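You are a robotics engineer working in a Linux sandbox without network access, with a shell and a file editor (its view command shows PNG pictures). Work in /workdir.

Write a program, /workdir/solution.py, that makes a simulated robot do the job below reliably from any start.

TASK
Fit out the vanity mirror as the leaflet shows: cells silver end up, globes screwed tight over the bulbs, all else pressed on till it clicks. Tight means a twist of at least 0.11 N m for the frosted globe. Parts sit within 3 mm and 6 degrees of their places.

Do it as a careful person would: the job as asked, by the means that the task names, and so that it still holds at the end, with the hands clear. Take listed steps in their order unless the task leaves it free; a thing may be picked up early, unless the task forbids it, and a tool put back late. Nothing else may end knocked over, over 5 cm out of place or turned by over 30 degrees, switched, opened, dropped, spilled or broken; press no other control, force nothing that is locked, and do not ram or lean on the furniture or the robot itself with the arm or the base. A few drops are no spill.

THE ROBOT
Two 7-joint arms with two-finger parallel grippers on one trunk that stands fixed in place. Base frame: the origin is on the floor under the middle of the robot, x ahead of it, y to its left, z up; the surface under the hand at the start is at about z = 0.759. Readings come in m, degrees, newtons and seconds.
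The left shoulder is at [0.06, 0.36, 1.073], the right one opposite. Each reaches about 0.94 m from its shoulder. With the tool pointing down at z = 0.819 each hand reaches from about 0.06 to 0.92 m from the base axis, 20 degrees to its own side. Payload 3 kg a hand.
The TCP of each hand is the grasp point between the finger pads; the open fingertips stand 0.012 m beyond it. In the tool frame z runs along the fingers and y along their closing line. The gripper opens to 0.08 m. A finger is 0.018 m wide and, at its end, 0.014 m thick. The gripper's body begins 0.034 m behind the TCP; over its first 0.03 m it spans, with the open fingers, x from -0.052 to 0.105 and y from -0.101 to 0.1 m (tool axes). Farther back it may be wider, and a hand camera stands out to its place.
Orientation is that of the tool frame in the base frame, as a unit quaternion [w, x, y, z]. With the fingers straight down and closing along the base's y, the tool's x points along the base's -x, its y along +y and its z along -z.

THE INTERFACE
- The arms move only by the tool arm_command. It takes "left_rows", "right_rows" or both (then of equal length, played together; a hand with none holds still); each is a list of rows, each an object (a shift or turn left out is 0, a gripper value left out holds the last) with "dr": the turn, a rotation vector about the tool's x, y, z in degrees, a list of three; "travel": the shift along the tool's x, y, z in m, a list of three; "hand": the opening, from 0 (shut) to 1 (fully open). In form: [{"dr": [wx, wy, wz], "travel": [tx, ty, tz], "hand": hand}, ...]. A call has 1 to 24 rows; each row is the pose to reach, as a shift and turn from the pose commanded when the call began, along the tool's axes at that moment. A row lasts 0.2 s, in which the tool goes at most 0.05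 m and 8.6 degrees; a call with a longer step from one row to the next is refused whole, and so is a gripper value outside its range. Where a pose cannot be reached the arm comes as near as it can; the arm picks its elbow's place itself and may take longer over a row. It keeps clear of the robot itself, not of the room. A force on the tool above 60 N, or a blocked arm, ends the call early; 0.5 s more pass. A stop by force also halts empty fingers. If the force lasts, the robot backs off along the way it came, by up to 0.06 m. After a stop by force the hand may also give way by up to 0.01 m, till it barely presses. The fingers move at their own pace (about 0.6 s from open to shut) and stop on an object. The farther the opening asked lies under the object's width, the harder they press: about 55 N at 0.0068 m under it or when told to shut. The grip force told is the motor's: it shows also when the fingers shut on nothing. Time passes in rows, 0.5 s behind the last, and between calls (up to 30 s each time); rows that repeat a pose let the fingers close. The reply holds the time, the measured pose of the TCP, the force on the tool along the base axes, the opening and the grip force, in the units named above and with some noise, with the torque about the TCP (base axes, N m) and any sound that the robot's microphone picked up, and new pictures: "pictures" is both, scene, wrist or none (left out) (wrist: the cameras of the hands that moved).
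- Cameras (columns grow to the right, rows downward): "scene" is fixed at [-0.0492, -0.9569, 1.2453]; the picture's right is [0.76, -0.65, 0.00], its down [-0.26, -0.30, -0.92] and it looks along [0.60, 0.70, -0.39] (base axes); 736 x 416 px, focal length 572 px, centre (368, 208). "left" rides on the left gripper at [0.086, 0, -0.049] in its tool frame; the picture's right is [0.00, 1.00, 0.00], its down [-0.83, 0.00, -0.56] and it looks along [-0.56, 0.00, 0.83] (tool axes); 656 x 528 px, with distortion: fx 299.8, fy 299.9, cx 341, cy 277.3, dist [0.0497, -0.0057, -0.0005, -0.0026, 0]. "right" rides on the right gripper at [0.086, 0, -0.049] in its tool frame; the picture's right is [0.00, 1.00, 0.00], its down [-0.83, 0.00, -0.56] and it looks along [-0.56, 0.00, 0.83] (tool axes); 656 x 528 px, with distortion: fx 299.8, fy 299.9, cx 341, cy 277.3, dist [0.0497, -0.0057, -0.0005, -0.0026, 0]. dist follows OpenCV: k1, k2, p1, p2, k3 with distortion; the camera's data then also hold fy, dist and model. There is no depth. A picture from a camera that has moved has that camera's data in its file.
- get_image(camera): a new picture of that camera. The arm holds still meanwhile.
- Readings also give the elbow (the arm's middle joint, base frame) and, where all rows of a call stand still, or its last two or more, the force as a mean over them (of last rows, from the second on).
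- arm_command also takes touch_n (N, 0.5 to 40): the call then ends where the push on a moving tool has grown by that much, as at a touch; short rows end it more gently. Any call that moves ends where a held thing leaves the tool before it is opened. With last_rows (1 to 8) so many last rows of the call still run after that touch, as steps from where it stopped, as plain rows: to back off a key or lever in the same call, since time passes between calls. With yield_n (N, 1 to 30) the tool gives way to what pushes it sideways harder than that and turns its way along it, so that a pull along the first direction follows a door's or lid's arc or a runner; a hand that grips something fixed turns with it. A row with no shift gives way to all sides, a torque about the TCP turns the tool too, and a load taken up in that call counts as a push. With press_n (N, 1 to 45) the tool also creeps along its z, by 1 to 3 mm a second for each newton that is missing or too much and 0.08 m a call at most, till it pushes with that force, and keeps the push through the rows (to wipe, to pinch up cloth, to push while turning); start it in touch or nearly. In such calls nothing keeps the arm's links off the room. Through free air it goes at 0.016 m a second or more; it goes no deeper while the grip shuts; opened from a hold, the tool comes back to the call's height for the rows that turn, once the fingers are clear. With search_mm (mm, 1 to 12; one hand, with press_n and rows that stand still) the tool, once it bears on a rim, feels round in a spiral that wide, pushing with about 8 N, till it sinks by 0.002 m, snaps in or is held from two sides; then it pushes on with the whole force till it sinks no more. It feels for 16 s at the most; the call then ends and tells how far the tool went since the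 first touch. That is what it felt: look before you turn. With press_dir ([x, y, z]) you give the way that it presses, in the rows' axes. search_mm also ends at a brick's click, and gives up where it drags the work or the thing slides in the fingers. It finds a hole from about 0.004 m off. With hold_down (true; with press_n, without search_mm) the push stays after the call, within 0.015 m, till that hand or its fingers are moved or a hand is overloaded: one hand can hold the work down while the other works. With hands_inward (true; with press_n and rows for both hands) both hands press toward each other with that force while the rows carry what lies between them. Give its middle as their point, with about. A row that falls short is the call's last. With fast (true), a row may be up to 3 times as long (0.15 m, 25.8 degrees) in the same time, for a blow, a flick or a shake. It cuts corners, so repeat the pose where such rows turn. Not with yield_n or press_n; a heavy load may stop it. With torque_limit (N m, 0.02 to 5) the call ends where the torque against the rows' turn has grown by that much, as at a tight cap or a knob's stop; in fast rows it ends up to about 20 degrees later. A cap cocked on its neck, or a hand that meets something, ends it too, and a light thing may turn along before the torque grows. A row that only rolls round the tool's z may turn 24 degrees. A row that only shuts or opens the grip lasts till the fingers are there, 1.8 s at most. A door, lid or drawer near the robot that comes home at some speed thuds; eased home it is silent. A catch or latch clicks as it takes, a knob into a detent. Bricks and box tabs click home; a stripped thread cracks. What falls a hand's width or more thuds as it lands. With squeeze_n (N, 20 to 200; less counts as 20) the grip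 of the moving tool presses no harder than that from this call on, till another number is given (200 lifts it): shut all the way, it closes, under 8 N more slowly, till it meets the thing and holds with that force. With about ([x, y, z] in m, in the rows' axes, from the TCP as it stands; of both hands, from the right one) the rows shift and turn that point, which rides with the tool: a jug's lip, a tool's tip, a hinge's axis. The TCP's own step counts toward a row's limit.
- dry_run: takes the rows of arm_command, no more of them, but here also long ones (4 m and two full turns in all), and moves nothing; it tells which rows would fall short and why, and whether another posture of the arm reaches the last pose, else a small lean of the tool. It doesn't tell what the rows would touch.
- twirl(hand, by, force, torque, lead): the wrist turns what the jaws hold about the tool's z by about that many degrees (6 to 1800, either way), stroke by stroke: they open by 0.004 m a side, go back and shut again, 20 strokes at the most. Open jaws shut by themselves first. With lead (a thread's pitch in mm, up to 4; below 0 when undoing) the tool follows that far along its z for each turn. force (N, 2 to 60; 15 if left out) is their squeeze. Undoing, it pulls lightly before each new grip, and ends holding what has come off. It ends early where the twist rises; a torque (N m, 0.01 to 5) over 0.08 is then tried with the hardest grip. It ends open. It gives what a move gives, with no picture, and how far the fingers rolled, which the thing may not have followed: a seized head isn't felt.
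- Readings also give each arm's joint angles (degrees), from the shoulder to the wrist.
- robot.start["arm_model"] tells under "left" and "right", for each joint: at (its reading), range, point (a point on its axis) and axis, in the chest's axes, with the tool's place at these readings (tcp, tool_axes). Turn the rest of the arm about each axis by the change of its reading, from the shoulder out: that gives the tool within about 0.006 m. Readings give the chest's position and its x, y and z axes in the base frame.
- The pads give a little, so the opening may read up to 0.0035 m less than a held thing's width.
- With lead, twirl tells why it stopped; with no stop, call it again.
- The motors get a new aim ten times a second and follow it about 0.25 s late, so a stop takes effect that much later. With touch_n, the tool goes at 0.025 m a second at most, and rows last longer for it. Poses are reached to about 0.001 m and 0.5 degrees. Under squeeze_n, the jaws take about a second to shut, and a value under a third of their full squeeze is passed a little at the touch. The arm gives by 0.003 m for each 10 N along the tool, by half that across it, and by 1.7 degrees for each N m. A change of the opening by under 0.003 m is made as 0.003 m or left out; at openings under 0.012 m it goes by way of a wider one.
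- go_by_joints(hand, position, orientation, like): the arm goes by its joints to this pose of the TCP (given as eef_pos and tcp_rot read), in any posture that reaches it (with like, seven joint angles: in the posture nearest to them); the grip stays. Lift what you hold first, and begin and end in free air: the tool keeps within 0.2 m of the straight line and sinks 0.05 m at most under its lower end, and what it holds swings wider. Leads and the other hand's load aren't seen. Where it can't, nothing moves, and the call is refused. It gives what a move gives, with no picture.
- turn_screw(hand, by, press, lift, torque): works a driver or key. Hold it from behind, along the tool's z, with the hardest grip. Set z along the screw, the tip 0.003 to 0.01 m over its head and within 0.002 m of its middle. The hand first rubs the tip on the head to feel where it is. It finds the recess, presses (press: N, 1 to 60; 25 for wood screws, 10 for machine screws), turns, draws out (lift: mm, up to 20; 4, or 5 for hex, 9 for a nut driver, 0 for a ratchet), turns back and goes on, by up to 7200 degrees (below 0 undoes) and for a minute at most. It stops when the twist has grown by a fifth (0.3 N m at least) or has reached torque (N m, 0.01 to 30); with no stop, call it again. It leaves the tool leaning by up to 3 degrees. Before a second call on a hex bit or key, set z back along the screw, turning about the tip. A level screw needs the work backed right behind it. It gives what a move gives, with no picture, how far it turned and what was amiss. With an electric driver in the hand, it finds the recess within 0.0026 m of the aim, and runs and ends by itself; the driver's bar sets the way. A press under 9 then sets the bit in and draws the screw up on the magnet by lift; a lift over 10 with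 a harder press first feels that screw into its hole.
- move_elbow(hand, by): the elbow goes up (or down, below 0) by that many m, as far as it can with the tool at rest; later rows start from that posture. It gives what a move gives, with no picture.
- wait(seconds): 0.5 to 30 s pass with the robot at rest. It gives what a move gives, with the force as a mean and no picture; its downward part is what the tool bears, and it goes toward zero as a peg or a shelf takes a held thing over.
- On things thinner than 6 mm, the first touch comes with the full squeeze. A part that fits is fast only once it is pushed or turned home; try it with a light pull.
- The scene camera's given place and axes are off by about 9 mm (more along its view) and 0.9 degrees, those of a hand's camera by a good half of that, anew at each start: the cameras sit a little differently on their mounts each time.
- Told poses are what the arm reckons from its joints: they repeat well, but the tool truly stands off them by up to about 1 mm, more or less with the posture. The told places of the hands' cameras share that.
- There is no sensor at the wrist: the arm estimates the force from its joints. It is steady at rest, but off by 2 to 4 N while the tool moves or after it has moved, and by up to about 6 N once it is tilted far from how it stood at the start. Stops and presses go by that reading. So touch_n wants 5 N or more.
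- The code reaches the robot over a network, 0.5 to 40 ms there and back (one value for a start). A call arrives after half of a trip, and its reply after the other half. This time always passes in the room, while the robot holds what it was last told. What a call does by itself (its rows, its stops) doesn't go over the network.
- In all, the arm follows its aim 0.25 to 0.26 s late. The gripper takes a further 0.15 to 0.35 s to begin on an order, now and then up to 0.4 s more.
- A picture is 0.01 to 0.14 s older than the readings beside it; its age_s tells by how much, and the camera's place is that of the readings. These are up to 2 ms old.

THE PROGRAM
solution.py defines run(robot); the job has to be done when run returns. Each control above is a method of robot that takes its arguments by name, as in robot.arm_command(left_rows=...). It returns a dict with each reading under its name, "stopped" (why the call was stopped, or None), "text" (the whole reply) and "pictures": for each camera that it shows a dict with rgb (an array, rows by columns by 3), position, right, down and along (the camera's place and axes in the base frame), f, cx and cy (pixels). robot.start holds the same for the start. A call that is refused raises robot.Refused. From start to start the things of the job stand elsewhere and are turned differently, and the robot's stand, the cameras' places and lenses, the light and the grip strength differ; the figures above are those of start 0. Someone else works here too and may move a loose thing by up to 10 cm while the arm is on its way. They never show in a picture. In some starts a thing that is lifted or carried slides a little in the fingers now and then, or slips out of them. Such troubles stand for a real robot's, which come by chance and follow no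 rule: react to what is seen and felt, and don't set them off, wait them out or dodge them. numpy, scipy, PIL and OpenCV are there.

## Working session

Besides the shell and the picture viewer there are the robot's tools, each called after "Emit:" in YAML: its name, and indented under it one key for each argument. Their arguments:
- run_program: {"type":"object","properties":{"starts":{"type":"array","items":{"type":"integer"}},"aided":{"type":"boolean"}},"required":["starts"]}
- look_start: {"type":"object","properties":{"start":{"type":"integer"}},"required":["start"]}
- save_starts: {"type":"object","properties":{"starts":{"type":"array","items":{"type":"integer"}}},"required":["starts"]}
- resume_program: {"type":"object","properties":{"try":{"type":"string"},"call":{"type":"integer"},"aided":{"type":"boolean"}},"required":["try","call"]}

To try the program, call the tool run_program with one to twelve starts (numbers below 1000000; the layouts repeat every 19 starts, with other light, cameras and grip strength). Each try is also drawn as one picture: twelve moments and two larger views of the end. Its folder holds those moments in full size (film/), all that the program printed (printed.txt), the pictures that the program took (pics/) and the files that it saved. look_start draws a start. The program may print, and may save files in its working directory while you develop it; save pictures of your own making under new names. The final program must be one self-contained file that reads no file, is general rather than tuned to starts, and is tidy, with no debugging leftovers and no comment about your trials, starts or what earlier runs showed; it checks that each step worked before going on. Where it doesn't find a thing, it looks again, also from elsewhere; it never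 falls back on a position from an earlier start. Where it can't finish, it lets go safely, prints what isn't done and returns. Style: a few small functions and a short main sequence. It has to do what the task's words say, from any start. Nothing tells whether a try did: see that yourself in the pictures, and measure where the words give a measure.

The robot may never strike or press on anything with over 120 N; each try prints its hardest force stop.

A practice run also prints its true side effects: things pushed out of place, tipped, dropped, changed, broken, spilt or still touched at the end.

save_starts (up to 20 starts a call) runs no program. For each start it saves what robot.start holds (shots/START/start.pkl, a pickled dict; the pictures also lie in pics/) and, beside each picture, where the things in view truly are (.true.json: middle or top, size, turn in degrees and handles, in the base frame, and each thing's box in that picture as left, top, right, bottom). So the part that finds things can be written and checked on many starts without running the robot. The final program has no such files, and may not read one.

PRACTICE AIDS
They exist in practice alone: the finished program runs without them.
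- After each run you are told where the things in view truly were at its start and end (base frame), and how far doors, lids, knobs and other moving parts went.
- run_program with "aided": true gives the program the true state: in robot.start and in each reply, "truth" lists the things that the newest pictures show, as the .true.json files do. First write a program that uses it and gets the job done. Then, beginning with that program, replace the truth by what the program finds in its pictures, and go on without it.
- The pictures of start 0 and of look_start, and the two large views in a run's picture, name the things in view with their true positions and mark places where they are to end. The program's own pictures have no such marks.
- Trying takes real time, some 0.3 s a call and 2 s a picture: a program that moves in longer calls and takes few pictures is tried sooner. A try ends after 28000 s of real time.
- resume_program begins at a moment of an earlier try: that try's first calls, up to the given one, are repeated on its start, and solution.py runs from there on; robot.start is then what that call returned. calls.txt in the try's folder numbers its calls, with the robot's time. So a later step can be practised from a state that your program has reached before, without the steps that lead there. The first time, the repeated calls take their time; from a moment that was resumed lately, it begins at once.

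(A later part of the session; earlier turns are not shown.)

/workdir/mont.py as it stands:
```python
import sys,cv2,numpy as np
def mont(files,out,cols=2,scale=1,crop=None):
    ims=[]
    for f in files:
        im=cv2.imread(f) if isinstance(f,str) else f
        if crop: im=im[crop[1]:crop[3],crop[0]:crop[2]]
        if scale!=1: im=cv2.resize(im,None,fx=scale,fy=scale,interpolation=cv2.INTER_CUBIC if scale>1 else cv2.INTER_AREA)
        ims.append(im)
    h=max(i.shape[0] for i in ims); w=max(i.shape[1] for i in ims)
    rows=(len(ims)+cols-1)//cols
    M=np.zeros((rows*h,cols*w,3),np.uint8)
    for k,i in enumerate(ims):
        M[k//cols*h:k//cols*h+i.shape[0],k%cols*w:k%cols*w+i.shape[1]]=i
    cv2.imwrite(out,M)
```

```bash
cd /workdir && cat src/80_handling.py src/85_fitting.py src/90_job.py
```

```text
# ---------------------------------------------------------------- handling

@dataclass
class Hold:
    """A held part in the tool's axes, and the grasp that it was taken with, measured from the floor under it."""
    part: Part
    grasp: np.ndarray
    width: float

    @property
    def rested(self):
        """The part, turned as it will be when it is set down."""
        return Part(self.part.kind, self.part.centre, attitude(self.grasp[3:6]) @ self.part.axes)


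def travel(arm, table, pose):
    """Draws the hand up along its axis and takes it, pointing down, to the same height over the pose."""
    start, end = raised(arm.pose, table.top + LEVEL), raised(pose, table.top + LEVEL)
    arm.move(start, *(arm.drawn_in(table.off_leaflet(each) * [1, 1, 1, 1, 0, 0]) for each in (start, end)), end)


def park(arm, table):
    if not arm.resting:
        travel(arm, table, arm.rest)
        arm.go_to_rest()


def in_hand(arm, part):
    return Part(part.kind, (part.centre - arm.tcp) @ arm.axes, arm.axes.T @ part.axes)


def carried(arm):
    part = arm.hold.part
    return Part(part.kind, arm.tcp + arm.axes @ part.centre, arm.axes @ part.axes)


def shut_on(arm, part, grasp, floor, squeeze):
    """Shuts the fingers, which centre the part and turn it square to them."""
    arm.grip(0, squeeze)
    width, least = arm.opening / MM, min(grasp[6], 2 * part.kind.radius) - 5.5
    if not least < width < grasp[6] + 2.5:
        arm.grip((grasp[6] + grasp[7]) * MM)
        raise Trouble(f'the fingers did not shut on the {part.kind.name}')
    held = in_hand(arm, part)
    axis = held.axes[:, 0 if part.kind.length else 2]
    square = np.round(axis * [0, 1, 0]) if abs(axis[1]) > 0.7 else axis * [1, 0, 1]
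    held.centre[1], held.axes = 0.0, Rotation.align_vectors(square, axis)[0].as_matrix() @ held.axes
    arm.hold = Hold(held, np.r_[0, 0, arm.tcp[2] - floor, grasp[3:]], width)


def check_hold(arm):
    if arm.opening / MM < arm.hold.width - 4 and arm.opening < 8 * MM:
        name, arm.hold = arm.hold.part.kind.name, None
        raise Trouble(f'the {name} slipped out of the fingers')


def come_down_on(arm, table, part, grasp):
    """Takes the open hand to a part, as a closer look shows it. Returns that part; None if it lies otherwise."""
    park(arm.partner, table)
    if arm.twisted:
        park(arm, table)
    arm.grip((grasp[6] + grasp[7]) * MM)
    travel(arm, table, grasp[:6])
    views = [arm.look()]
    arm.move(backed(grasp, 0.045))
    views.append(arm.look())
    seen = table.find_again(part, views)
    if seen is None or seen.merit < 0.35:
        raise Trouble(f'the {part.kind.name} is not where it was seen')
    axis = 0 if part.kind.length else 2
    shift, turn = seen.centre - part.centre, wrapped(heading(seen.axes[:, axis]) - heading(part.axes[:, axis]))
    turn = wrapped(turn, 180) if part.kind.length else turn * (not part.upright)
    if DEBUG: print('  pick', arm.side, part.kind.name, 'shift', shift / MM, 'turn %.1f merit %.2f' % (turn, seen.merit), 'grasp', grasp[3:], 'lift %.1f' % ((grasp[2] - tip_drop(grasp[4]) - table.floor(seen.centre)) / MM))
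    table.loose[table.loose.index(part)] = seen
    if np.linalg.norm(shift) > 3 * MM or abs(turn) > 10 or seen.upright != part.upright:
        return None
    pose = np.r_[seen.centre + turned(turn) @ (grasp[:3] - part.centre), grasp[3] + turn, grasp[4:6]]
    table.tried.append(pose)
    arm.move(backed(pose, 0.034), within=0.4 * MM)
    short = arm.feel(pose)
    if DEBUG: print('   short %.1f' % (short / MM))
    if short > 3 * MM:
        raise Trouble(f'the hand met something on its way to the {part.kind.name}')
    return seen


def lift(arm, table, part, grasp, squeeze):
    shut_on(arm, part, grasp, table.floor(part.centre), squeeze)
    table.loose.remove(part)
    arm.move(shifted(arm.pose, 0.014 * UP))
    check_hold(arm)
    table.tried.pop()


def let_go(arm, table, spare):
    """Opens the fingers by some millimetres and draws the hand up."""
    arm.grip((arm.hold.grasp[6] + spare) * MM)
    arm.hold = None
    arm.move(raised(arm.pose, table.top + LEVEL))


def ready_grasps(part):
    """The grasps from which a part can go on to its place."""
    return standing_grasps(part) if part.upright else giving_grasps(part)


def free_spots(table, radius):
    """Spots on the trays' floors and on the frame's glass, with how many millimetres are free round a part there."""
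    spots = [placed(tray, lattice(np.arange(-70, 71, 7), np.arange(-105, 106, 7), [0]).reshape(-1, 3) * MM)
             for tray in table.trays]
    spots = np.vstack([*spots, placed(table.frame, lattice(np.arange(-30, 31, 10), [-50, -35, -20], [0]).reshape(-1, 3) * MM)])
    spots[:, 2], obstacles = table.floor(spots), table.obstacles()
    free = [np.linalg.norm((obstacles[obstacles[:, 2] > spot[2] + 4 * MM] - spot)[:, :2], axis=1).min() for spot in spots]
    return spots, np.array(free) / MM - radius


def plan_put_down(arm, table, taker, keep_off=None):
    """The pose in which to set the held part down, so that the taker has a good grasp on it there."""
    part, grasp = arm.hold.part, arm.hold.grasp
    spots, free = free_spots(table, np.linalg.norm((carried(arm).skin - carried(arm).centre)[:, :2], axis=1).max() / MM)
    worth = np.minimum(free, 20) / 5 - 2.5 * (spots[:, 2] > table.top + 0.01) - 2 * np.linalg.norm(spots - arm.tcp, axis=1)
    worth -= 8 * ~taker.within_stretch(np.c_[spots + 0.1 * UP, 0 * spots]) + 4 * ~arm.within_stretch(np.c_[spots, 0 * spots])
    usable = (free > 4) & (keep_off is None or np.linalg.norm(spots - keep_off, axis=1) > 0.09)
    angles, plans = np.array([[yaw, grasp[4], 0] for yaw in range(0, 360, 20)]), []
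    while usable.any() and sum(plan[0] > 5 for plan in plans) < 20 and len(plans) < 200:
        spot = spots[usable][worth[usable].argmax()]
        merit, usable = worth[usable].max(), usable & (np.linalg.norm(spots - spot, axis=1) > 0.015)
        tcps = spot + grasp[2] * UP - attitude(angles) @ part.centre * [1, 1, 0]
        for row in ranked(arm, np.c_[tcps, angles, np.tile([grasp[6], max(grasp[7], 8), 0], (len(angles), 1))], table):
            there = Part(part.kind, row[:3] + attitude(row[3:6]) @ part.centre, attitude(row[3:6]) @ part.axes, 1.0)
            after = ranked(taker, ready_grasps(there), table)[:, 8].max(initial=-10)
            plans.append((row[8] + after + merit, row, there))
    if not plans:
        raise Trouble(f'there is no free spot for the {part.kind.name}')
    return max(plans, key=lambda plan: plan[0])[1:]


def put_down(arm, table, taker, keep_off=None):
    row, there = plan_put_down(arm, table, taker, keep_off)
    over = shifted(row[:6], 0.02 * UP)
    travel(arm, table, over)
    arm.move(over)
    check_hold(arm)
    if arm.feel(row[:6]) > 9 * MM:
        table.tried.append(row[:6])
        raise Trouble(f'the {there.kind.name} met something on its way down')
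    table.loose.append(there)
    let_go(arm, table, row[7])


def hand_over(giver, table):
    """One hand holds a part up aslant by its foot, and the other takes it along its axis."""
    taker, kind = giver.partner, giver.hold.part.kind
    travel(giver, table, np.r_[table.spot(-10, -150)[:3] + 0.14 * UP, 90, -45, 0])
    check_hold(giver)
    part, views = carried(giver), []
    grasp = np.r_[part.at(kind.hold + TIP), -90, -45, 0, 2 * kind.radius, 12, 0]
    taker.grip(0.03)
    for turn in (40, -40, 0):
        axes = attitude(grasp[3:6]) @ turned(turn)
        pose = np.r_[backed(grasp, 0.05)[:3], angles_of(axes)]
        taker.move(*[backed(grasp, 0.15)][len(views):], pose)
        views.append(taker.look())
    part = refine(part, views, [3, 3, 3, 3, 3, 0], (10, 7, 4, 3, 2, 2), part.axes)
    if DEBUG: print('  hand over', giver.read('joint angles').round(), taker.read('joint angles').round(), (part.centre - carried(giver).centre) @ taker.axes / MM, part.axes[:, 2] @ taker.axes, part.merit)
    if part.merit < 0.35:
        raise Trouble(f'the {kind.name} does not show in the other hand')
    lean = Rotation.align_vectors(-part.axes[:, 2], taker.axes[:, 2])[0].as_matrix()
    grasp[:6] = np.r_[part.at(kind.hold + TIP), angles_of(lean @ taker.axes)]
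    taker.move(backed(grasp, 0.02), within=0.3 * MM)
    if taker.feel(grasp[:6]) > 2 * MM:
        raise Trouble('the hands met')
    shut_on(taker, part, np.r_[grasp[:4], 0, 0, grasp[6:]], taker.tcp[2] - (kind.hold + TIP) * MM, 200)
    giver.grip(0.03)
    giver.hold = None
    giver.move(backed(giver.pose, 0.06))
    park(giver, table)
    check_hold(taker)


def drag(arm, table, part, grasp, judge):
    """Presses lightly on a lying part that no grasp fits, and draws it to the spot that the judge likes best."""
    obstacles, plans = table.obstacles([part]), []
    fence = obstacles[obstacles[:, 2] > part.centre[2] - 2 * MM]
    spine = np.array([part.at(along) for along in np.linspace(5, part.kind.height - 5, 5)])

    def gap(shift):
        return np.linalg.norm((fence - (spine + shift)[:, None])[..., :2], axis=2).min() / MM - part.kind.radius

    def free(shift):
        hand = ranked(arm, shifted(np.r_[arm.pose, grasp[6:]], shift + MM * UP)[None], table, [part])
        return len(hand) and gap(shift) > min(gap(0), 2) - 0.7 and local(table.frame, part.centre + shift)[0] > -0.12

    for way in turned(heading(part.axes[:, 2]) + np.arange(0, 360, 22.5))[:, :, 0]:
        for shift in list(itertools.takewhile(free, np.arange(5, 65, 5)[:, None] * way * MM))[::-6]:
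            worth = judge(Part(part.kind, part.centre + 0.8 * shift, part.axes, 1.0))
            plans.append((worth + min(gap(shift), 20) / 20 + 10 * np.linalg.norm(shift), shift))
    if not plans:
        raise Trouble(f'the {part.kind.name} is hemmed in')
    shift, start = max(plans, key=lambda plan: plan[0])[1], shifted(arm.pose, -3 * MM * UP)
    if DEBUG: print('  drag', shift / MM, gap(0), gap(shift))
    arm.follow(start, shifted(start, shift), shifted(start, shift + 8 * MM * UP), step=3 * MM)
    part.centre = part.centre + shift


# ---------------------------------------------------------------- fitting

@dataclass(frozen=True)
class Place:
    """Where a part belongs, with the heights of its foot by the frame."""
    kind: Kind
    spot: tuple
    entry: float  # where it can first strike something
    inside: float  # under this it is past every rim
    foot: float  # where it ends

    def seated(self, frame):
        return Part(self.kind, placed(frame, np.r_[self.spot, self.foot + self.kind.height / 2] * MM), turned(frame[3]))


PLACES = ([Place(CELL, spot, 7, 2, -29) for spot in CELL_HOLES]
          + [Place(COVER, HOLDER, 21, 4.5, 0.5), Place(MIRROR, STUD, -5, -7, -10), Place(KNOB, SHAFT, 1, -3.5, -9)]
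          + [Place(BULB, spot, 1, -4, -9.5) for spot in SOCKETS]
          + [Place(GLOBE, spot, 22, -2.6, -7.3) for spot in SOCKETS])
SPIRAL = [(0, 0)] + [(1.2, angle) for angle in (180, 0, 120, 300, 240, 60)] + [(2.4, angle) for angle in range(0, 360, 40)]
HARDEST_PUSH, TIGHT, STROKE = 52, 0.19, 80


def fitting_pose(arm, table, place, yaw, foot):
    """The pose that stands the held part upright over its place, with its foot at a height."""
    part, axes = arm.hold.part, attitude([yaw, 0, 0])
    axes = Rotation.align_vectors(UP, axes @ part.axes[:, 2])[0].as_matrix() @ axes
    if part.kind.length:
        axes = turned(wrapped(table.frame[3] - heading(axes @ part.axes[:, 0]), 180)) @ axes
    return np.r_[placed(table.frame, np.r_[place.spot, foot] * MM) - axes @ part.at(0), angles_of(axes)]


def foot_height(arm, table):
    return (carried(arm).at(0)[2] - table.frame[2]) / MM


def choose_yaw(arm, table, place):
    """The turn of the hand that leaves it most room at the place, and for a globe through a whole stroke."""
    poses = np.array([fitting_pose(arm, table, place, yaw, place.foot) for yaw in range(0, 360, 10)])
    rows = np.c_[poses, np.tile([arm.hold.grasp[6], 14, 0], (len(poses), 1))]
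    others = table.obstacles()
    others = others[np.linalg.norm((others - place.seated(table.frame).centre)[:, :2], axis=1) > (arm.hold.grasp[6] / 2 + 1) * MM]
    inward = np.cos(np.radians(poses[:, 3] - heading(table.spot(0, -40)[:3] - poses[:, :3])))
    worth = np.minimum(room(arm, rows, others), 5) - 99 * ~arm.reaches(poses)
    if place.kind is GLOBE:
        worth = ndimage.minimum_filter1d(worth, STROKE // 10 + 3, mode='wrap')
    worth = np.roll(worth + 0.5 * inward - 2 * (arm.wrist_turn(poses) / 150) ** 2, STROKE // 20 * (place.kind is GLOBE))
    return poses[worth.argmax(), 3]


def look_in_hand(arm, view):
    """Updates the hold by a picture, where the part has slid in the fingers."""
    check_hold(arm)
    part = carried(arm)
    guesses = [Part(part.kind, part.centre - slide * MM * UP, part.axes) for slide in (0, 3, 6, 9)]
    seen = max((refine(guess, [view], [1, 0.2, 2, 0.5, 3, 0], (8, 5, 3, 2, 2), arm.axes) for guess in guesses),
               key=lambda seen: seen.merit)
    if DEBUG: print('  in hand', (seen.centre - part.centre) @ arm.axes / MM, seen.axes[:, 2] @ arm.axes[:, :2] * 57.3, 'merit %.2f' % seen.merit)
    if seen.merit < 0.35:
        raise Trouble(f'the {part.kind.name} does not show in the fingers')
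    if np.linalg.norm(seen.centre - part.centre) > 1.7 * MM or seen.axes[:, 2] @ part.axes[:, 2] < np.cos(np.radians(3)):
        arm.hold.part = in_hand(arm, seen)
        if DEBUG: print('slid', part.kind.name)


def aim(arm, table, place):
    """Brings the held part over its place, by two looks at the frame; returns the hand's turn."""
    yaw = choose_yaw(arm, table, place)
    travel(arm, table, fitting_pose(arm, table, place, yaw, place.entry))
    views = [arm.look()]
    table.follow_frame(views)
    look_in_hand(arm, views[0])
    arm.move(fitting_pose(arm, table, place, yaw, max(place.entry + 12, 30)))
    views.append(arm.look())
    share = table.follow_frame(views)
    if DEBUG: print('  aim yaw %.0f' % yaw, table.frame[:3] / MM, '%.2f share %.2f' % (table.frame[3], share))
    look_in_hand(arm, views[1])
    return yaw


def lower(arm, table, place, yaw):
    """Lowers the held part into its place; where it lands on a rim, it tries beside. Returns the idle force."""
    height = place.entry
    for radius, angle in SPIRAL:
        aside = turned(yaw + angle)[:, 0] * radius * MM
        arm.move(shifted(fitting_pose(arm, table, place, yaw, height + 3), aside), within=0.3 * MM)
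        idle = arm.read('contact_force')
        arm.feel(shifted(fitting_pose(arm, table, place, yaw, place.foot - 3), aside))
        height = foot_height(arm, table)
        if DEBUG: print('  lowered', radius, angle, 'to %.1f' % height)
        if height < place.inside:
            return idle
        arm.move(backed(arm.pose, 3 * MM))
    raise Trouble(f'the {place.kind.name} does not go into its place')


def press(arm, idle, hardest, clicks):
    """Pushes down step by step, giving way to the sides, until there is a new click; then eases off."""
    aimed, stopped = arm.tcp, None
    for _ in range(40):
        push = arm.read('contact_force') - idle
        if arm.clicks > clicks or stopped or push[2] > hardest:
            break
        step = (push * [0.12, 0.12, 0] - 1.5 * UP) * MM
        stopped, aimed = arm.command([{'travel': (step @ arm.axes).tolist()}])['stopped'], aimed + step
    if DEBUG: print('  pressed', push, stopped)
    if not stopped:
        arm.command([{'travel': ((arm.tcp - aimed) @ arm.axes).tolist()}])


def screw(arm):
    """Turns a globe, stroke by stroke, until it is tight; one that binds at once is taken off again."""
    start = arm.pose
    for stroke in range(16):
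        tight = 'rose to the torque' in arm.twirl(STROKE, TIGHT)
        if tight and stroke < 2:
            arm.move(np.r_[arm.tcp, start[3] - STROKE, start[4:]])
            arm.twirl(-3 * STROKE, 2 * TIGHT)
            raise Trouble('the globe binds on its thread')
        if tight:
            if DEBUG: print('  screwed', stroke * STROKE + start[3] - arm.pose[3])
            return
        arm.move(np.r_[start[:2], start[2] - 0.3 * MM * min(stroke + 1, 6), start[3:]], within=0.5 * MM)
    raise Trouble('the globe does not get tight')


def sits(table, place, views):
    """Whether the pictures show a part all the way down in its place."""
    seated = place.seated(table.frame)
    seen = refine(seated, views, [0.4, 0.4, 3, 0, 0, 0], (8, 5, 3, 2, 2))
    if DEBUG: print('  seen', (seen.centre - seated.centre) / MM, 'merit %.2f' % seen.merit)
    return seen.merit > 0.3 and np.linalg.norm(seen.centre - seated.centre) < 3 * MM


def fit_part(arm, table, place):
    """Puts the held part in its place, makes it fast, lets go and looks whether it sits right."""
    clicks = arm.clicks
    idle = lower(arm, table, place, aim(arm, table, place))
    if place.kind is GLOBE:
        screw(arm)
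    elif place.kind is CELL:
        press(arm, idle, HARDEST_PUSH if foot_height(arm, table) > place.foot + 2 else 12, clicks)
    else:
        press(arm, idle, HARDEST_PUSH, clicks)
        if arm.clicks == clicks:
            raise Trouble(f'the {place.kind.name} did not click')
    if DEBUG: print('  foot %.1f' % foot_height(arm, table), arm.read('contact_force') - idle)
    let_go(arm, table, 14)
    for turn in (0, 50, 50):
        arm.move(arm.pose - [0, 0, 0, turn * np.sign(arm.wrist_turn(arm.pose) + 25), 0, 0])
        views = [arm.look()]
        table.follow_frame(views)
        if sits(table, place, views):
            return table.fitted.append(place)
    raise Trouble(f'the {place.kind.name} does not sit in its place')


# ---------------------------------------------------------------- the job

@dataclass
class Move:
    """A way to take hold of a part, and what for: to 'fit' it, to 'carry' it to a better spot or to 'drag' it free."""
    worth: float
    purpose: str
    arm: Arm
    part: Part
    grasp: np.ndarray
    keep_off: np.ndarray = None


def taker_of(arms, part):
    return arms[0] if part.upright else arms[1]


def best(moves):
    return max(filter(None, moves), key=lambda move: move.worth, default=None)


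def best_move(arms, table, part, without=()):
    """The best way to take hold of a part, supposing that some others were gone."""
    move, doubt = None, 20 * max(0.55 - part.merit, 0)
    ways = [('fit', 3, ready_grasps, [taker_of(arms, part)]), ('carry', 0, moving_grasps, arms),
            ('drag', -7.5, dragging_grasps, [] if part.upright else arms)]
    for purpose, bonus, grasps, hands in ways:
        if move is None or move.worth < 5 + bonus - doubt:
            move = best([move] + [Move(grasp[8] + bonus - doubt, purpose, arm, part, grasp)
                                  for arm in hands for grasp in ranked(arm, grasps(part), table, [part, *without])[:1]])
    return move


def next_move(arms, table, kind):
    """The best move on a part of a kind, or on a neighbour that is in its way."""
    parts = table.of_kind(kind)
    move = best(best_move(arms, table, part) for part in parts)
    for part, other in itertools.product(parts, table.loose):
        if (move is None or move.worth < 1.5) and 0 < np.linalg.norm(other.centre - part.centre) < 0.1:
            first, then = best_move(arms, table, other), best_move(arms, table, part, [other])
            if first and then and first.purpose != 'drag':
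                worth = min(first.worth, then.worth) - 2
                move = best([move, Move(worth, 'carry', first.arm, other, first.grasp, part.centre)])
    if move is None:
        raise Trouble(f'no {kind.name} can be taken' if parts else f'no {kind.name} shows')
    return move


def fetch(arms, table, kind):
    """Gets a part of a kind into the left hand, top first."""
    for _ in range(10):
        move = next_move(arms, table, kind)
        if DEBUG: print(' move', move.arm.side, move.part.kind.name, 'upright' if move.part.upright else 'lying', local(table.frame, move.part.centre) / MM, 'worth %.1f' % move.worth, move.purpose); mark('move')
        arm, part = move.arm, come_down_on(move.arm, table, move.part, move.grasp)
        if part and move.purpose == 'drag':
            drag(arm, table, part, move.grasp, lambda there: getattr(best_move(arms, table, there, [part]), 'worth', -20))
        elif part and move.purpose == 'carry':
            lift(arm, table, part, move.grasp, 200 if part.upright else 20)
            put_down(arm, table, taker_of(arms, part), move.keep_off)
        elif part:
            lift(arm, table, part, move.grasp, 200)
            return hand_over(arm, table) if arm is arms[1] else None
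    raise Trouble(f'no {kind.name} comes to hand')


def clear_hands(arms, table):
    """Draws the hands back, sets down what they hold and takes them out of the way."""
    for arm, attempt in itertools.product(sorted(arms, key=lambda arm: arm.hold is not None), range(4)):
        try:
            if arm.tcp[2] < table.top + 0.2:
                arm.follow(backed(arm.pose, 0.06), step=0.01)
            if attempt > 1 and not arm.resting:
                arm.swing_to(arm.drawn_in(np.r_[table.spot(0, 100 * arm.sign - 120)[:2], OVER_ALL, 0, 0, 0])[:3])
            if arm.hold:
                check_hold(arm)
                put_down(arm, table, taker_of(arms, arm.hold.rested))
            park(arm, table)
        except Trouble as trouble:
            print(trouble)


def fit_out(arms, table):
    """Fits the parts in the leaflet's order; after a trouble it looks at everything again and goes on."""
    troubles = 0
    while len(table.fitted) < len(PLACES):
        place = PLACES[len(table.fitted)]
        if DEBUG: print('PLACE', len(table.fitted), place.kind.name, place.spot, 't', arms[0].readings['t'])
        try:
            fetch(arms, table, place.kind)
            fit_part(arms[0], table, place)
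        except Trouble as trouble:
            print(trouble)
            troubles += 1
            clear_hands(arms, table)
            if troubles > MOST_TROUBLES:
                return
            look_again(arms, table, (0, 15, -15)[troubles % 3])
            if DEBUG: compare()


def make_arms(robot):
    readings = dict(robot.start)
    left, right = Arm(robot, 'left', readings), Arm(robot, 'right', readings)
    left.partner, right.partner = right, left
    return left, right


def run(robot):
    arms = make_arms(robot)
    table = get_bearings(arms)
    fit_out(arms, table)
    clear_hands(arms, table)
```

```bash
cd /workdir && cat runs/022_start45/log.txt | cut -c1-600; echo ------; cat runs/022_start45/calls.txt | tail -8 | cut -c1-300; echo; grep -n "knob" runs/022_start44/log.txt | head; sed -n '/PLACE 4/,/PLACE 5/p' runs/022_start44/log.txt | cut -c1-330
```

```text
calibrated left [566.5 326.6 799.7 770. ] 0.8355191256830601 [ 0.   1.6 -7.5  5.2 -2.6 -3.8]
    [31] ['right hand out of reach, approached as far as the arm can: row 17 (row 17: the arm is stretched; short by 0.006 m and 1.0 degrees)']
~~~~~^^^^^^^
  File "solution.py", line 1538, in begin
    else: G['table']=get_bearings(arms)
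                     ~~~~~~~~~~~~^^^^^^
  File "solution.py", line 866, in get_bearings
    pictures = arm.tour(frame, CALIBRATION[arm.side][:2])
  File "solution.py", line 831, in tour
    self.cross(pose, min(self.tcp[2], pose[2]) if views else max(self.tcp[2], pose[2]))
    ~~~~~~~~~~^^^^^^^^^^^^^^^^^^^^^^^^^^^^^^^^^^^^^^^^^^^^^^^^^^^^^^^^^^^^^^^^^^^^^^^^^
  File "solution.py", line 778, in cross
    self.move(np.r_[here[:2], max(here[2], height), here[3:]], np.r_[pose[:2], max(pose[2], height), pose[3:]], pose)
    ~~~~~~~~~^^^^^^^^^^^^^^^^^^^^^^^^^^^^^^^^^^^^^^^^^^^^^^^^^^^^^^^^^^^^^^^^^^^^^^^^^^^^^^^^^^^^^^^^^^^^^^^^^^^^^^^^
  File "solution.py", line 764, in move
    raise Trouble(f'the {self.side} arm was stopped: {stopped}')
<run_path>.Trouble: the right arm was stopped: it fell short

END fitted None calls 31 looks 11
------
24 44.2 s arm_command
25 44.3 s get_image
26 46.4 s arm_command
27 46.5 s get_image
28 51.8 s arm_command
29 53.9 s arm_command
30 56.3 s go_by_joints
31 60.9 s arm_command

52:PLACE 4 knob (0, -120) t 262.9
53: move left knob upright [  90.3 -283.1  -21.2] worth 8.4 fit
55:  pick left knob shift [0.3 0.5 0.5] turn 0.0 merit 0.87 grasp [330.    0.    0.   24.   12.    5.4] lift 2.7
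64:the knob did not click
91:PLACE 4 knob (0, -120) t 372.1
92: move left knob upright [  61.  -257.5  -21. ] worth 8.5 fit
97:  pick left knob shift [-0.1  1.1  1. ] turn 0.0 merit 0.96 grasp [260.    0.    0.   24.   12.    5.5] lift 3.0
136:the knob did not click
163:PLACE 4 knob (0, -120) t 499.5
164: move left knob upright [  61.  -258.2  -19.4] worth 8.5 fit
PLACE 4 knob (0, -120) t 262.9
 move left knob upright [  90.3 -283.1  -21.2] worth 8.4 fit
    [160] mark
  pick left knob shift [0.3 0.5 0.5] turn 0.0 merit 0.87 grasp [330.    0.    0.   24.   12.    5.4] lift 2.7
   short 0.9
  in hand [ 0.7  0.  -1.2] [1.6 0. ] merit 0.96
  aim yaw -60 [491.1 220.  784.1] -1.69 share 0.73
  in hand [ 1.   0.1 -1.1] [1.3 0. ] merit 0.69
  lowered 0 0 to -1.7
  lowered 1.2 180 to -8.7
    [193] ['stops so far: 1, the hardest at 107 N', 'stopped in row 1 (left hand): the force on the tool passed its limit at 107 N (the readings are from after the stop); the commanded pose is now the measured one']
  pressed [-0.6  0.3  0.3] stopped in row 1 (left hand): the force on the tool passed its limit at 107 N (the readings are from after the stop); the commanded pose is now the measured one
the knob did not click
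    [194] ['stops so far: 1, the hardest at 107 N']
    [195] ['stops so far: 1, the hardest at 107 N']
    [196] ['stops so far: 1, the hardest at 107 N']
    [197] ['stops so far: 1, the hardest at 107 N']
    [198] ['stops so far: 1, the hardest at 107 N']
    [199] ['stops so far: 1, the hardest at 107 N']
    [200] ['stops so far: 1, the hardest at 107 N']
    [201] ['stops so far: 1, the hardest at 107 N']
    [202] ['stops so far: 1, the hardest at 107 N']
    [203] ['stops so far: 1, the hardest at 107 N']
    [205] ['stops so far: 1, the hardest at 107 N']
    [207] ['stops so far: 1, the hardest at 107 N']
    [208] ['stops so far: 1, the hardest at 107 N']
    [210] ['stops so far: 1, the hardest at 107 N']
    [212] ['stops so far: 1, the hardest at 107 N']
    [214] ['stops so far: 1, the hardest at 107 N']
    [215] ['stops so far: 1, the hardest at 107 N']
    [217] ['stops so far: 1, the hardest at 107 N']
    [218] ['stops so far: 1, the hardest at 107 N']
    [220] ['stops so far: 1, the hardest at 107 N']
    [222] ['stops so far: 1, the hardest at 107 N']
    [223] ['stops so far: 1, the hardest at 107 N']
    [225] ['stops so far: 1, the hardest at 107 N']
    [227] ['stops so far: 1, the hardest at 107 N']
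    [228] ['stops so far: 1, the hardest at 107 N']
  LOOSE [('glo', 0.92, 0, 187), ('glo', 0.89, -2, 267), ('glo', 0.88, -3, 347), ('glo', 0.88, 26, -341), ('glo', 0.85, -73, -317), ('glo', 0.83, -37, -441), ('bul', 0.81, -34, -365), ('bul', 0.79, -95, 218), ('bul', 0.77, 114, -332), ('bul', 0.75, -61, 400), ('bul', 0.71, 97, -454), ('kno', 0.69, 61, -258), ('bul', 0.51, 9, 157)
PLACE 4 knob (0, -120) t 372.1
 move left knob upright [  61.  -257.5  -21. ] worth 8.5 fit
    [229] mark
    [230] ['stops so far: 1, the hardest at 107 N']
    [231] ['stops so far: 1, the hardest at 107 N']
    [233] ['stops so far: 1, the hardest at 107 N']
  pick left knob shift [-0.1  1.1  1. ] turn 0.0 merit 0.96 grasp [260.    0.    0.   24.   12.    5.5] lift 3.0
    [235] ['stops so far: 1, the hardest at 107 N']
    [236] ['stops so far: 1, the hardest at 107 N']
    [237] ['stops so far: 1, the hardest at 107 N']
    [238] ['stops so far: 1, the hardest at 107 N']
   short 0.6
    [239] ['stops so far: 1, the hardest at 107 N']
    [240] ['stops so far: 1, the hardest at 107 N']
    [241] ['stops so far: 1, the hardest at 107 N']
  in hand [ 0.5  0.1 -0.3] [1.8 0. ] merit 0.88
    [243] ['stops so far: 1, the hardest at 107 N']
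  aim yaw -60 [490.8 220.4 784.2] -1.69 share 0.75
  in hand [ 0.6  0.  -0.5] [1.8 0. ] merit 0.81
    [245] ['stops so far: 1, the hardest at 107 N']
    [246] ['stops so far: 1, the hardest at 107 N']
    [247] ['stops so far: 1, the hardest at 107 N']
    [248] ['stops so far: 1, the hardest at 107 N']
  lowered 0 0 to -1.0
    [249] ['stops so far: 1, the hardest at 107 N']
    [250] ['stops so far: 1, the hardest at 107 N']
    [251] ['stops so far: 1, the hardest at 107 N']
    [252] ['stops so far: 1, the hardest at 107 N']
    [253] ['stops so far: 1, the hardest at 107 N']
  lowered 1.2 180 to -8.0
    [254] ['stops so far: 1, the hardest at 107 N']
    [255] ['stops so far: 1, the hardest at 107 N']
    [256] ['stops so far: 1, the hardest at 107 N']
    [257] ['stops so far: 1, the hardest at 107 N']
    [258] ['stops so far: 1, the hardest at 107 N']
    [259] ['stops so far: 1, the hardest at 107 N']
    [260] ['stops so far: 1, the hardest at 107 N']
    [261] ['stops so far: 1, the hardest at 107 N']
    [262] ['stops so far: 1, the hardest at 107 N']
    [263] ['stops so far: 1, the hardest at 107 N']
    [264] ['stops so far: 1, the hardest at 107 N']
    [265] ['stops so far: 1, the hardest at 107 N']
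    [266] ['stops so far: 1, the hardest at 107 N']
    [267] ['stops so far: 2, the hardest at 112 N', 'stopped in row 1 (left hand): the force on the tool passed its limit at 112 N (the readings are from after the stop); the commanded pose is now the measured one']
  pressed [-0.2 -0.1  1. ] stopped in row 1 (left hand): the force on the tool passed its limit at 112 N (the readings are from after the stop); the commanded pose is now the measured one
the knob did not click
    [268] ['stops so far: 2, the hardest at 112 N']
    [269] ['stops so far: 2, the hardest at 112 N']
    [270] ['stops so far: 2, the hardest at 112 N']
    [271] ['stops so far: 2, the hardest at 112 N']
    [272] ['stops so far: 2, the hardest at 112 N']
    [273] ['stops so far: 2, the hardest at 112 N']
    [274] ['stops so far: 2, the hardest at 112 N']
    [275] ['stops so far: 2, the hardest at 112 N']
    [276] ['stops so far: 2, the hardest at 112 N']
    [277] ['stops so far: 2, the hardest at 112 N']
    [279] ['stops so far: 2, the hardest at 112 N']
    [281] ['stops so far: 2, the hardest at 112 N']
    [282] ['stops so far: 2, the hardest at 112 N']
    [284] ['stops so far: 2, the hardest at 112 N']
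    [286] ['stops so far: 2, the hardest at 112 N']
    [288] ['stops so far: 2, the hardest at 112 N']
    [289] ['stops so far: 2, the hardest at 112 N']
    [291] ['stops so far: 2, the hardest at 112 N']
    [292] ['stops so far: 2, the hardest at 112 N']
    [294] ['stops so far: 2, the hardest at 112 N']
    [296] ['stops so far: 2, the hardest at 112 N']
    [297] ['stops so far: 2, the hardest at 112 N']
    [299] ['stops so far: 2, the hardest at 112 N']
    [301] ['stops so far: 2, the hardest at 112 N']
    [302] ['stops so far: 2, the hardest at 112 N']
  LOOSE [('glo', 0.92, 27, -340), ('glo', 0.9, -37, -441), ('glo', 0.89, -2, 267), ('glo', 0.88, 0, 187), ('glo', 0.87, -3, 348), ('glo', 0.83, -72, -316), ('bul', 0.79, -33, -365), ('bul', 0.79, 114, -331), ('bul', 0.75, -95, 218), ('bul', 0.75, 10, 157), ('bul', 0.72, 97, -454), ('bul', 0.71, -61, 400), ('kno', 0.64, 61, -258)
PLACE 4 knob (0, -120) t 499.5
 move left knob upright [  61.  -258.2  -19.4] worth 8.5 fit
    [303] mark
    [304] ['stops so far: 2, the hardest at 112 N']
    [305] ['stops so far: 2, the hardest at 112 N']
    [307] ['stops so far: 2, the hardest at 112 N']
  pick left knob shift [0.3 0.8 0.3] turn 0.0 merit 0.92 grasp [260.    0.    0.   24.   12.    5.5] lift 3.5
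    [309] ['stops so far: 2, the hardest at 112 N']
    [310] ['stops so far: 2, the hardest at 112 N']
    [311] ['stops so far: 2, the hardest at 112 N']
    [312] ['stops so far: 2, the hardest at 112 N']
   short 0.7
    [313] ['stops so far: 2, the hardest at 112 N']
    [314] ['stops so far: 2, the hardest at 112 N']
    [315] ['stops so far: 2, the hardest at 112 N']
  in hand [ 0.3 -0.  -0.8] [1.9 0. ] merit 0.92
    [317] ['stops so far: 2, the hardest at 112 N']
  aim yaw -60 [490.7 220.3 784.2] -1.80 share 0.76
  in hand [ 0.4 -0.  -0.9] [1.9 0. ] merit 0.81
    [319] ['stops so far: 2, the hardest at 112 N']
    [320] ['stops so far: 2, the hardest at 112 N']
    [321] ['stops so far: 2, the hardest at 112 N']
    [322] ['stops so far: 2, the hardest at 112 N']
  lowered 0 0 to -1.1
    [323] ['stops so far: 2, the hardest at 112 N']
    [324] ['stops so far: 2, the hardest at 112 N']
    [325] ['stops so far: 2, the hardest at 112 N']
    [326] ['stops so far: 2, the hardest at 112 N']
    [327] ['stops so far: 2, the hardest at 112 N']
  lowered 1.2 180 to -1.3
    [328] ['stops so far: 2, the hardest at 112 N']
    [329] ['stops so far: 2, the hardest at 112 N']
    [330] ['stops so far: 2, the hardest at 112 N']
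    [331] ['stops so far: 2, the hardest at 112 N']
    [332] ['stops so far: 2, the hardest at 112 N']
  lowered 1.2 0 to -0.4
    [333] ['stops so far: 2, the hardest at 112 N']
    [334] ['stops so far: 2, the hardest at 112 N']
    [335] ['stops so far: 2, the hardest at 112 N']
    [336] ['stops so far: 2, the hardest at 112 N']
    [337] ['stops so far: 2, the hardest at 112 N']
  lowered 1.2 120 to -1.0
    [338] ['stops so far: 2, the hardest at 112 N']
    [339] ['stops so far: 2, the hardest at 112 N']
    [340] ['stops so far: 2, the hardest at 112 N']
  lowered 1.2 300 to -0.3
    [341] ['stops so far: 2, the hardest at 112 N']
    [342] ['stops so far: 2, the hardest at 112 N']
    [343] ['stops so far: 2, the hardest at 112 N']
    [344] ['stops so far: 2, the hardest at 112 N']
    [345] ['stops so far: 2, the hardest at 112 N']
  lowered 1.2 240 to -8.0
    [346] ['stops so far: 2, the hardest at 112 N']
    [347] ['stops so far: 2, the hardest at 112 N']
    [348] ['stops so far: 2, the hardest at 112 N']
    [349] ['stops so far: 2, the hardest at 112 N']
    [350] ['stops so far: 2, the hardest at 112 N']
    [351] ['stops so far: 2, the hardest at 112 N']
    [352] ['stops so far: 2, the hardest at 112 N']
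    [353] ['stops so far: 2, the hardest at 112 N']
    [354] ['stops so far: 2, the hardest at 112 N']
    [355] ['stops so far: 2, the hardest at 112 N']
    [356] ['stops so far: 2, the hardest at 112 N']
    [357] ['stops so far: 2, the hardest at 112 N']
    [358] ['stops so far: 2, the hardest at 112 N']
    [359] ['stops so far: 2, the hardest at 112 N']
  pressed [-1.3  0.4 34.9] None
    [360] ['stops so far: 2, the hardest at 112 N']
  foot -14.3 [ 1.  -0.4 -2.4]
    [361] ['stops so far: 2, the hardest at 112 N']
    [362] ['stops so far: 2, the hardest at 112 N']
    [363] ['stops so far: 2, the hardest at 112 N']
  seen [-0.1 -0.  -0.7] merit 0.88
PLACE 5 bulb (69, 78) t 575.2
```

```bash
cd /workdir && sed -n '/PLACE 10/,$p' runs/022_start41/log.txt | cut -c1-420 | head -90
```

```text
PLACE 10 bulb (-69, -78) t 970.1
 move right bulb lying [ 122.5 -484.4  -27.1] worth -6.9 carry
    [557] mark
  pick right bulb shift [-1.2 -0.9 -0.2] turn 0.6 merit 0.79 grasp [-6.3 30.   0.  32.5  4.  -6.9] lift 3.8
   short 0.2
the fingers did not shut on the bulb
  LOOSE [('glo', 0.92, 21, 360), ('glo', 0.92, 16, 200), ('glo', 0.89, 12, -286), ('glo', 0.89, 19, 280), ('glo', 0.86, 85, -283), ('glo', 0.84, 11, -446), ('bul', 0.71, 115, -492)]
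PLACE 10 bulb (-69, -78) t 1060.5
 move right bulb lying [ 115.2 -491.9  -27.9] worth -5.5 drag
    [601] mark
  pick right bulb shift [-1.1 -0.4 -0. ] turn -1.5 merit 0.74 grasp [48.3 35.   0.   0.   7.   2. ] lift 11.7
   short 0.7
  drag [ 24.7 -54.7  -0. ] -1.7790688984093759 54.92813072815086
 move right bulb lying [ 150.8 -540.1  -27.9] worth 2.4 carry
    [612] mark
    [617] ['stops so far: 1, the hardest at 154 N', 'stopped in row 4 (right hand): the force on the tool passed its limit at 154 N (the readings are from after the stop); the commanded pose is now the measured one']
the right arm was stopped: stopped in row 4 (right hand): the force on the tool passed its limit at 154 N (the readings are from after the stop); the commanded pose is now the measured one
    [618] ['stops so far: 1, the hardest at 154 N']
    [619] ['stops so far: 1, the hardest at 154 N']
    [620] ['stops so far: 1, the hardest at 154 N']
    [621] ['stops so far: 1, the hardest at 154 N']
    [622] ['stops so far: 1, the hardest at 154 N']
    [623] ['stops so far: 1, the hardest at 154 N']
    [625] ['stops so far: 1, the hardest at 154 N']
    [627] ['stops so far: 1, the hardest at 154 N']
    [628] ['stops so far: 1, the hardest at 154 N']
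    [630] ['stops so far: 1, the hardest at 154 N']
    [632] ['stops so far: 1, the hardest at 154 N']
    [634] ['stops so far: 1, the hardest at 154 N']
    [635] ['stops so far: 1, the hardest at 154 N']
    [637] ['stops so far: 1, the hardest at 154 N']
    [638] ['stops so far: 1, the hardest at 154 N']
    [640] ['stops so far: 1, the hardest at 154 N']
    [642] ['stops so far: 1, the hardest at 154 N']
    [643] ['stops so far: 1, the hardest at 154 N']
    [645] ['stops so far: 1, the hardest at 154 N']
    [647] ['stops so far: 1, the hardest at 154 N']
    [648] ['stops so far: 1, the hardest at 154 N']
  LOOSE [('glo', 0.94, 12, -286), ('glo', 0.91, 85, -283), ('glo', 0.87, 19, 280), ('glo', 0.86, 22, 360), ('glo', 0.85, 16, 200), ('glo', 0.85, 10, -447), ('bul', 0.63, 125, -516)]
PLACE 10 bulb (-69, -78) t 1174.6
 move right bulb lying [ 124.9 -515.7  -27.5] worth -0.4 carry
    [648] mark
    [649] ['stops so far: 1, the hardest at 154 N']
    [650] ['stops so far: 1, the hardest at 154 N']
    [651] ['stops so far: 1, the hardest at 154 N']
    [653] ['stops so far: 1, the hardest at 154 N']
the right arm was stopped: it fell short
    [654] ['stops so far: 1, the hardest at 154 N']
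    [655] ['stops so far: 1, the hardest at 154 N']
    [656] ['stops so far: 1, the hardest at 154 N']
    [657] ['stops so far: 1, the hardest at 154 N']
    [659] ['stops so far: 1, the hardest at 154 N']
    [660] ['stops so far: 1, the hardest at 154 N']
    [662] ['stops so far: 1, the hardest at 154 N']
    [664] ['stops so far: 1, the hardest at 154 N']
    [665] ['stops so far: 1, the hardest at 154 N']
    [667] ['stops so far: 1, the hardest at 154 N']
    [669] ['stops so far: 1, the hardest at 154 N']
    [671] ['stops so far: 1, the hardest at 154 N']
    [672] ['stops so far: 1, the hardest at 154 N']
    [674] ['stops so far: 1, the hardest at 154 N']
    [675] ['stops so far: 1, the hardest at 154 N']
    [677] ['stops so far: 1, the hardest at 154 N']
    [679] ['stops so far: 1, the hardest at 154 N']
    [680] ['stops so far: 1, the hardest at 154 N']
    [682] ['stops so far: 1, the hardest at 154 N']
    [684] ['stops so far: 1, the hardest at 154 N']
    [685] ['stops so far: 1, the hardest at 154 N']
  LOOSE [('glo', 0.91, 12, -286), ('glo', 0.87, 11, -446), ('glo', 0.84, 85, -283), ('glo', 0.84, 19, 280), ('glo', 0.8, 21, 360), ('glo', 0.77, 16, 199), ('bul', 0.69, 126, -516)]
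PLACE 10 bulb (-69, -78) t 1255.6
 move right bulb lying [ 125.5 -515.7  -27.9] worth -0.3 carry
    [685] mark
    [686] ['stops so far: 1, the hardest at 154 N']
    [687] ['stops so far: 1, the hardest at 154 N']
    [688] ['stops so far: 1, the hardest at 154 N']
    [690] ['stops so far: 2, the hardest at 154 N', 'stopped in row 4 (right hand): the force on the tool passed its limit at 61 N (the readings are from after the stop); the commanded pose is now the measured one']
the right arm was stopped: stopped in row 4 (right hand): the force on the tool passed its limit at 61 N (the readings are from after the stop); the commanded pose is now the measured one
    [691] ['stops so far: 2, the hardest at 154 N']
    [692] ['stops so far: 2, the hardest at 154 N']
    [693] ['stops so far: 2, the hardest at 154 N']
    [694] ['stops so far: 2, the hardest at 154 N']
    [696] ['stops so far: 2, the hardest at 154 N']
    [697] ['stops so far: 2, the hardest at 154 N']
    [699] ['stops so far: 2, the hardest at 154 N']
    [701] ['stops so far: 2, the hardest at 154 N']
    [702] ['stops so far: 2, the hardest at 154 N']
    [704] ['stops so far: 2, the hardest at 154 N']
    [706] ['stops so far: 2, the hardest at 154 N']
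    [708] ['stops so far: 2, the hardest at 154 N']
    [709] ['stops so far: 2, the hardest at 154 N']
```

```bash
cd /workdir && ls runs/022_start41 runs/022_start41/film | head -40; sed -n '610,620p;648,656p;685,692p' runs/022_start41/calls.txt; cat dev/off.py; cat dev/u17.py
```

```text
runs/022_start41:
calls.txt
film
film.png
log.pkl
log.txt
pics
printed.txt
solution.py

runs/022_start41/film:
00_0s.png
01_44s.png
02_118s.png
03_170s.png
04_238s.png
05_341s.png
06_530s.png
07_754s.png
08_935s.png
09_1100s.png
10_1351s.png
11_1526s.png
610 1086.0 s arm_command
611 1099.5 s arm_command
612 1101.0 s arm_command
613 1103.2 s arm_command
614 1108.5 s arm_command
615 1110.5 s arm_command
616 1110.5 s get_image
617 1111.9 s arm_command
618 1113.8 s arm_command
619 1119.1 s arm_command
620 1120.0 s arm_command
648 1174.6 s arm_command
649 1185.8 s arm_command
650 1192.2 s arm_command
651 1193.7 s arm_command
652 1193.7 s get_image
653 1195.0 s arm_command
654 1197.1 s arm_command
655 1202.4 s arm_command
656 1203.1 s arm_command
685 1255.6 s arm_command
686 1266.7 s arm_command
687 1273.0 s arm_command
688 1274.4 s arm_command
689 1274.4 s get_image
690 1275.7 s arm_command
691 1277.8 s arm_command
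692 1283.1 s arm_command
DEBUG=True
import glob,pickle,sys,time,os
sys.path.insert(0,'/workdir')
exec(''.join(open(f).read() for f in sorted(glob.glob('/workdir/src/*.py'))))
from mont import mont
np.set_printoptions(precision=2,suppress=True,linewidth=200)
SETS={int(f.split('start')[1].split('/')[0]):f for f in sorted(glob.glob('/workdir/runs/01[1-4]_start*/shots.pkl'))}
def load(s,cal=True):
    sh=pickle.load(open(SETS[s],'rb')); cams={'left':Camera(),'right':Camera()}
    vs=[View(cams[p['side']],p,p['p'],p['R'],p['w']) for p in sh]
    for v in vs: v.tag,v.side,v.truth=v.picture['tag'],v.picture['side'],v.picture['truth'] or []
    fr=None
    if cal:
        c=pickle.load(open('/workdir/dev/cal/%d.pkl'%s,'rb')); fr=c['frame']
        for k in cams: cams[k].offset=c[k]
    return vs,cams,fr
def truth(vs):
    T={}
    for v in vs:
        for t in v.truth:
            k=[k for k in T if k[0]==t['name'] and np.linalg.norm(np.array(k[1])-t['centre'])<0.006]
            if not k: T[(t['name'],tuple(t['centre']))]=t
    return list(T.values())
def draw(view,pts,scale=2,im=None,col=(0,255,0)):
    if im is None: im=cv2.resize(view.picture['rgb'][...,::-1],None,fx=scale,fy=scale,interpolation=cv2.INTER_CUBIC)
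    for u in (view.project(pts[:,:3])+.5)*scale-.5:
        if np.isfinite(u).all() and abs(u).max()<1e4: cv2.circle(im,(int(round(u[0])),int(round(u[1]))),1,col,-1)
    return im
def crop(view,pt,half,size=240,pts=None):
    u=view.project(np.array(pt)); h=half/np.linalg.norm(pt-view.eye)*330; k=size/2/h
    M=np.array([[k,0,size/2-k*u[0]],[0,k,size/2-k*u[1]]]); im=cv2.warpAffine(view.picture['rgb'][...,::-1],M,(size,size),flags=cv2.INTER_CUBIC)
    if pts is not None:
        for q in view.project(pts[:,:3])*k+M[:,2]:
            if np.isfinite(q).all(): cv2.circle(im,(int(round(q[0])),int(round(q[1]))),1,(255,0,255),-1)
    return im
NAMES={'cell':CELL,'cover':COVER,'magni':MIRROR,'knob':KNOB,'bulb':BULB,'globe':GLOBE}
def kind_of(t):
    k=[k for n,k in NAMES.items() if n in t['name']]; return k[0] if k else None
_load=load
def load(s,cal=True):
    vs,cams,fr=_load(s,cal)
    if cal:
        band = placed(fr, lattice(np.arange(-80, 81, 10), [-145, -105], [-10]).reshape(-1, 3) * MM)
        for k,c in cams.items(): c.white=np.median(np.vstack([pick_pixels(v.rgb,v.project(band))[v.shows(v.project(band))] for v in vs if v.side==k and v.tag=='cal']),0)
    return vs,cams,fr
def ray(v,uv):
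    p=v.picture; K=np.array([[p['f'],0,p['cx']],[0,p['fy'],p['cy']],[0,0,1]])
    n=cv2.undistortPoints(np.array(uv,float).reshape(-1,1,2),K,np.array(p['dist'])).ravel()
    return v.told@Rotation.from_rotvec(v.camera.offset[3:]).as_matrix()@np.r_[n,1]
def onz(v,uv,z):
    d=ray(v,uv); return v.eye+d*(z-v.eye[2])/d[2]
def table(s):
    f,tr,lf,cl,lo=pickle.load(open('/workdir/dev/cal/t%d.pkl'%s,'rb')); K={k.name:k for k in KINDS+[JAR,POT]}
    tb=Table(f); tb.trays,tb.leaflet=tr,lf; tb.clutter=[Part(K[n],c,a) for n,c,a in cl]; tb.loose=[Part(K[n],c,a) for n,c,a in lo]; return tb
KBY={k.name:k for k in KINDS+[JAR,POT]}
def restore(st):
    t=Table(st['frame']); t.trays,t.leaflet=st['trays'],st['leaflet']; t.top=st['trays'][0][2]
    t.clutter,t.loose=([Part(KBY[n],c,a,m) for n,c,a,m in st[k]] for k in ('clutter','loose')); t.fitted=PLACES[:st.get('fitted',0)]; t.tried=list(st.get('tried',[])); return t
class Run:
    def __init__(s,name):
        s.dir='/workdir/runs/'+name; L=pickle.load(open(s.dir+'/log.pkl','rb')); s.states=L['states']; s.looks={l['n']:l for l in L['looks']}
        s.cams=dict(zip(('left','right'),[Camera(*c) for c in s.states[0][2]['cams']])) if s.states else {'left':Camera(),'right':Camera()}
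    def file(s,n):
        F=sorted([f for f in glob.glob(s.dir+'/pics/*.png') if 'scene' not in f],key=lambda f:int(os.path.basename(f).split('_')[0]))
        return F[-len(s.looks):][list(s.looks).index(n)]
    def table(s,n): return restore(([x for x in s.states if x[0]<=n] or s.states[:1])[-1][2])
    def view(s,n):
        l=s.looks[n]; pic=dict(l['pic'],rgb=cv2.imread(s.file(n))[...,::-1].copy())
        v=View(s.cams[l['side']],pic,l['p'],l['R'],l['w']); v.n=n; v.log=l
        v.held=l['hold'] and Part(KBY[l['hold'][0]],l['p']+l['R']@l['hold'][1],l['R']@l['hold'][2]); return v
exec(open('/workdir/dev/off.py').read())
np.set_printoptions(precision=1)
class Rb: start={}
arms=make_arms(Rb)
r=Run(sys.argv[1]); t=r.table(int(sys.argv[2]))
for b in t.of_kind(BULB):
    m=best_move(arms,t,b); print(local(t.frame,b.centre)/MM, m and (m.worth,m.purpose,m.arm.side,m.grasp[3:]))
t0=time.time(); m=next_move(arms,t,BULB); print('next',m.part.kind.name,m.worth,m.purpose,m.arm.side,m.grasp[3:],time.time()-t0)
```

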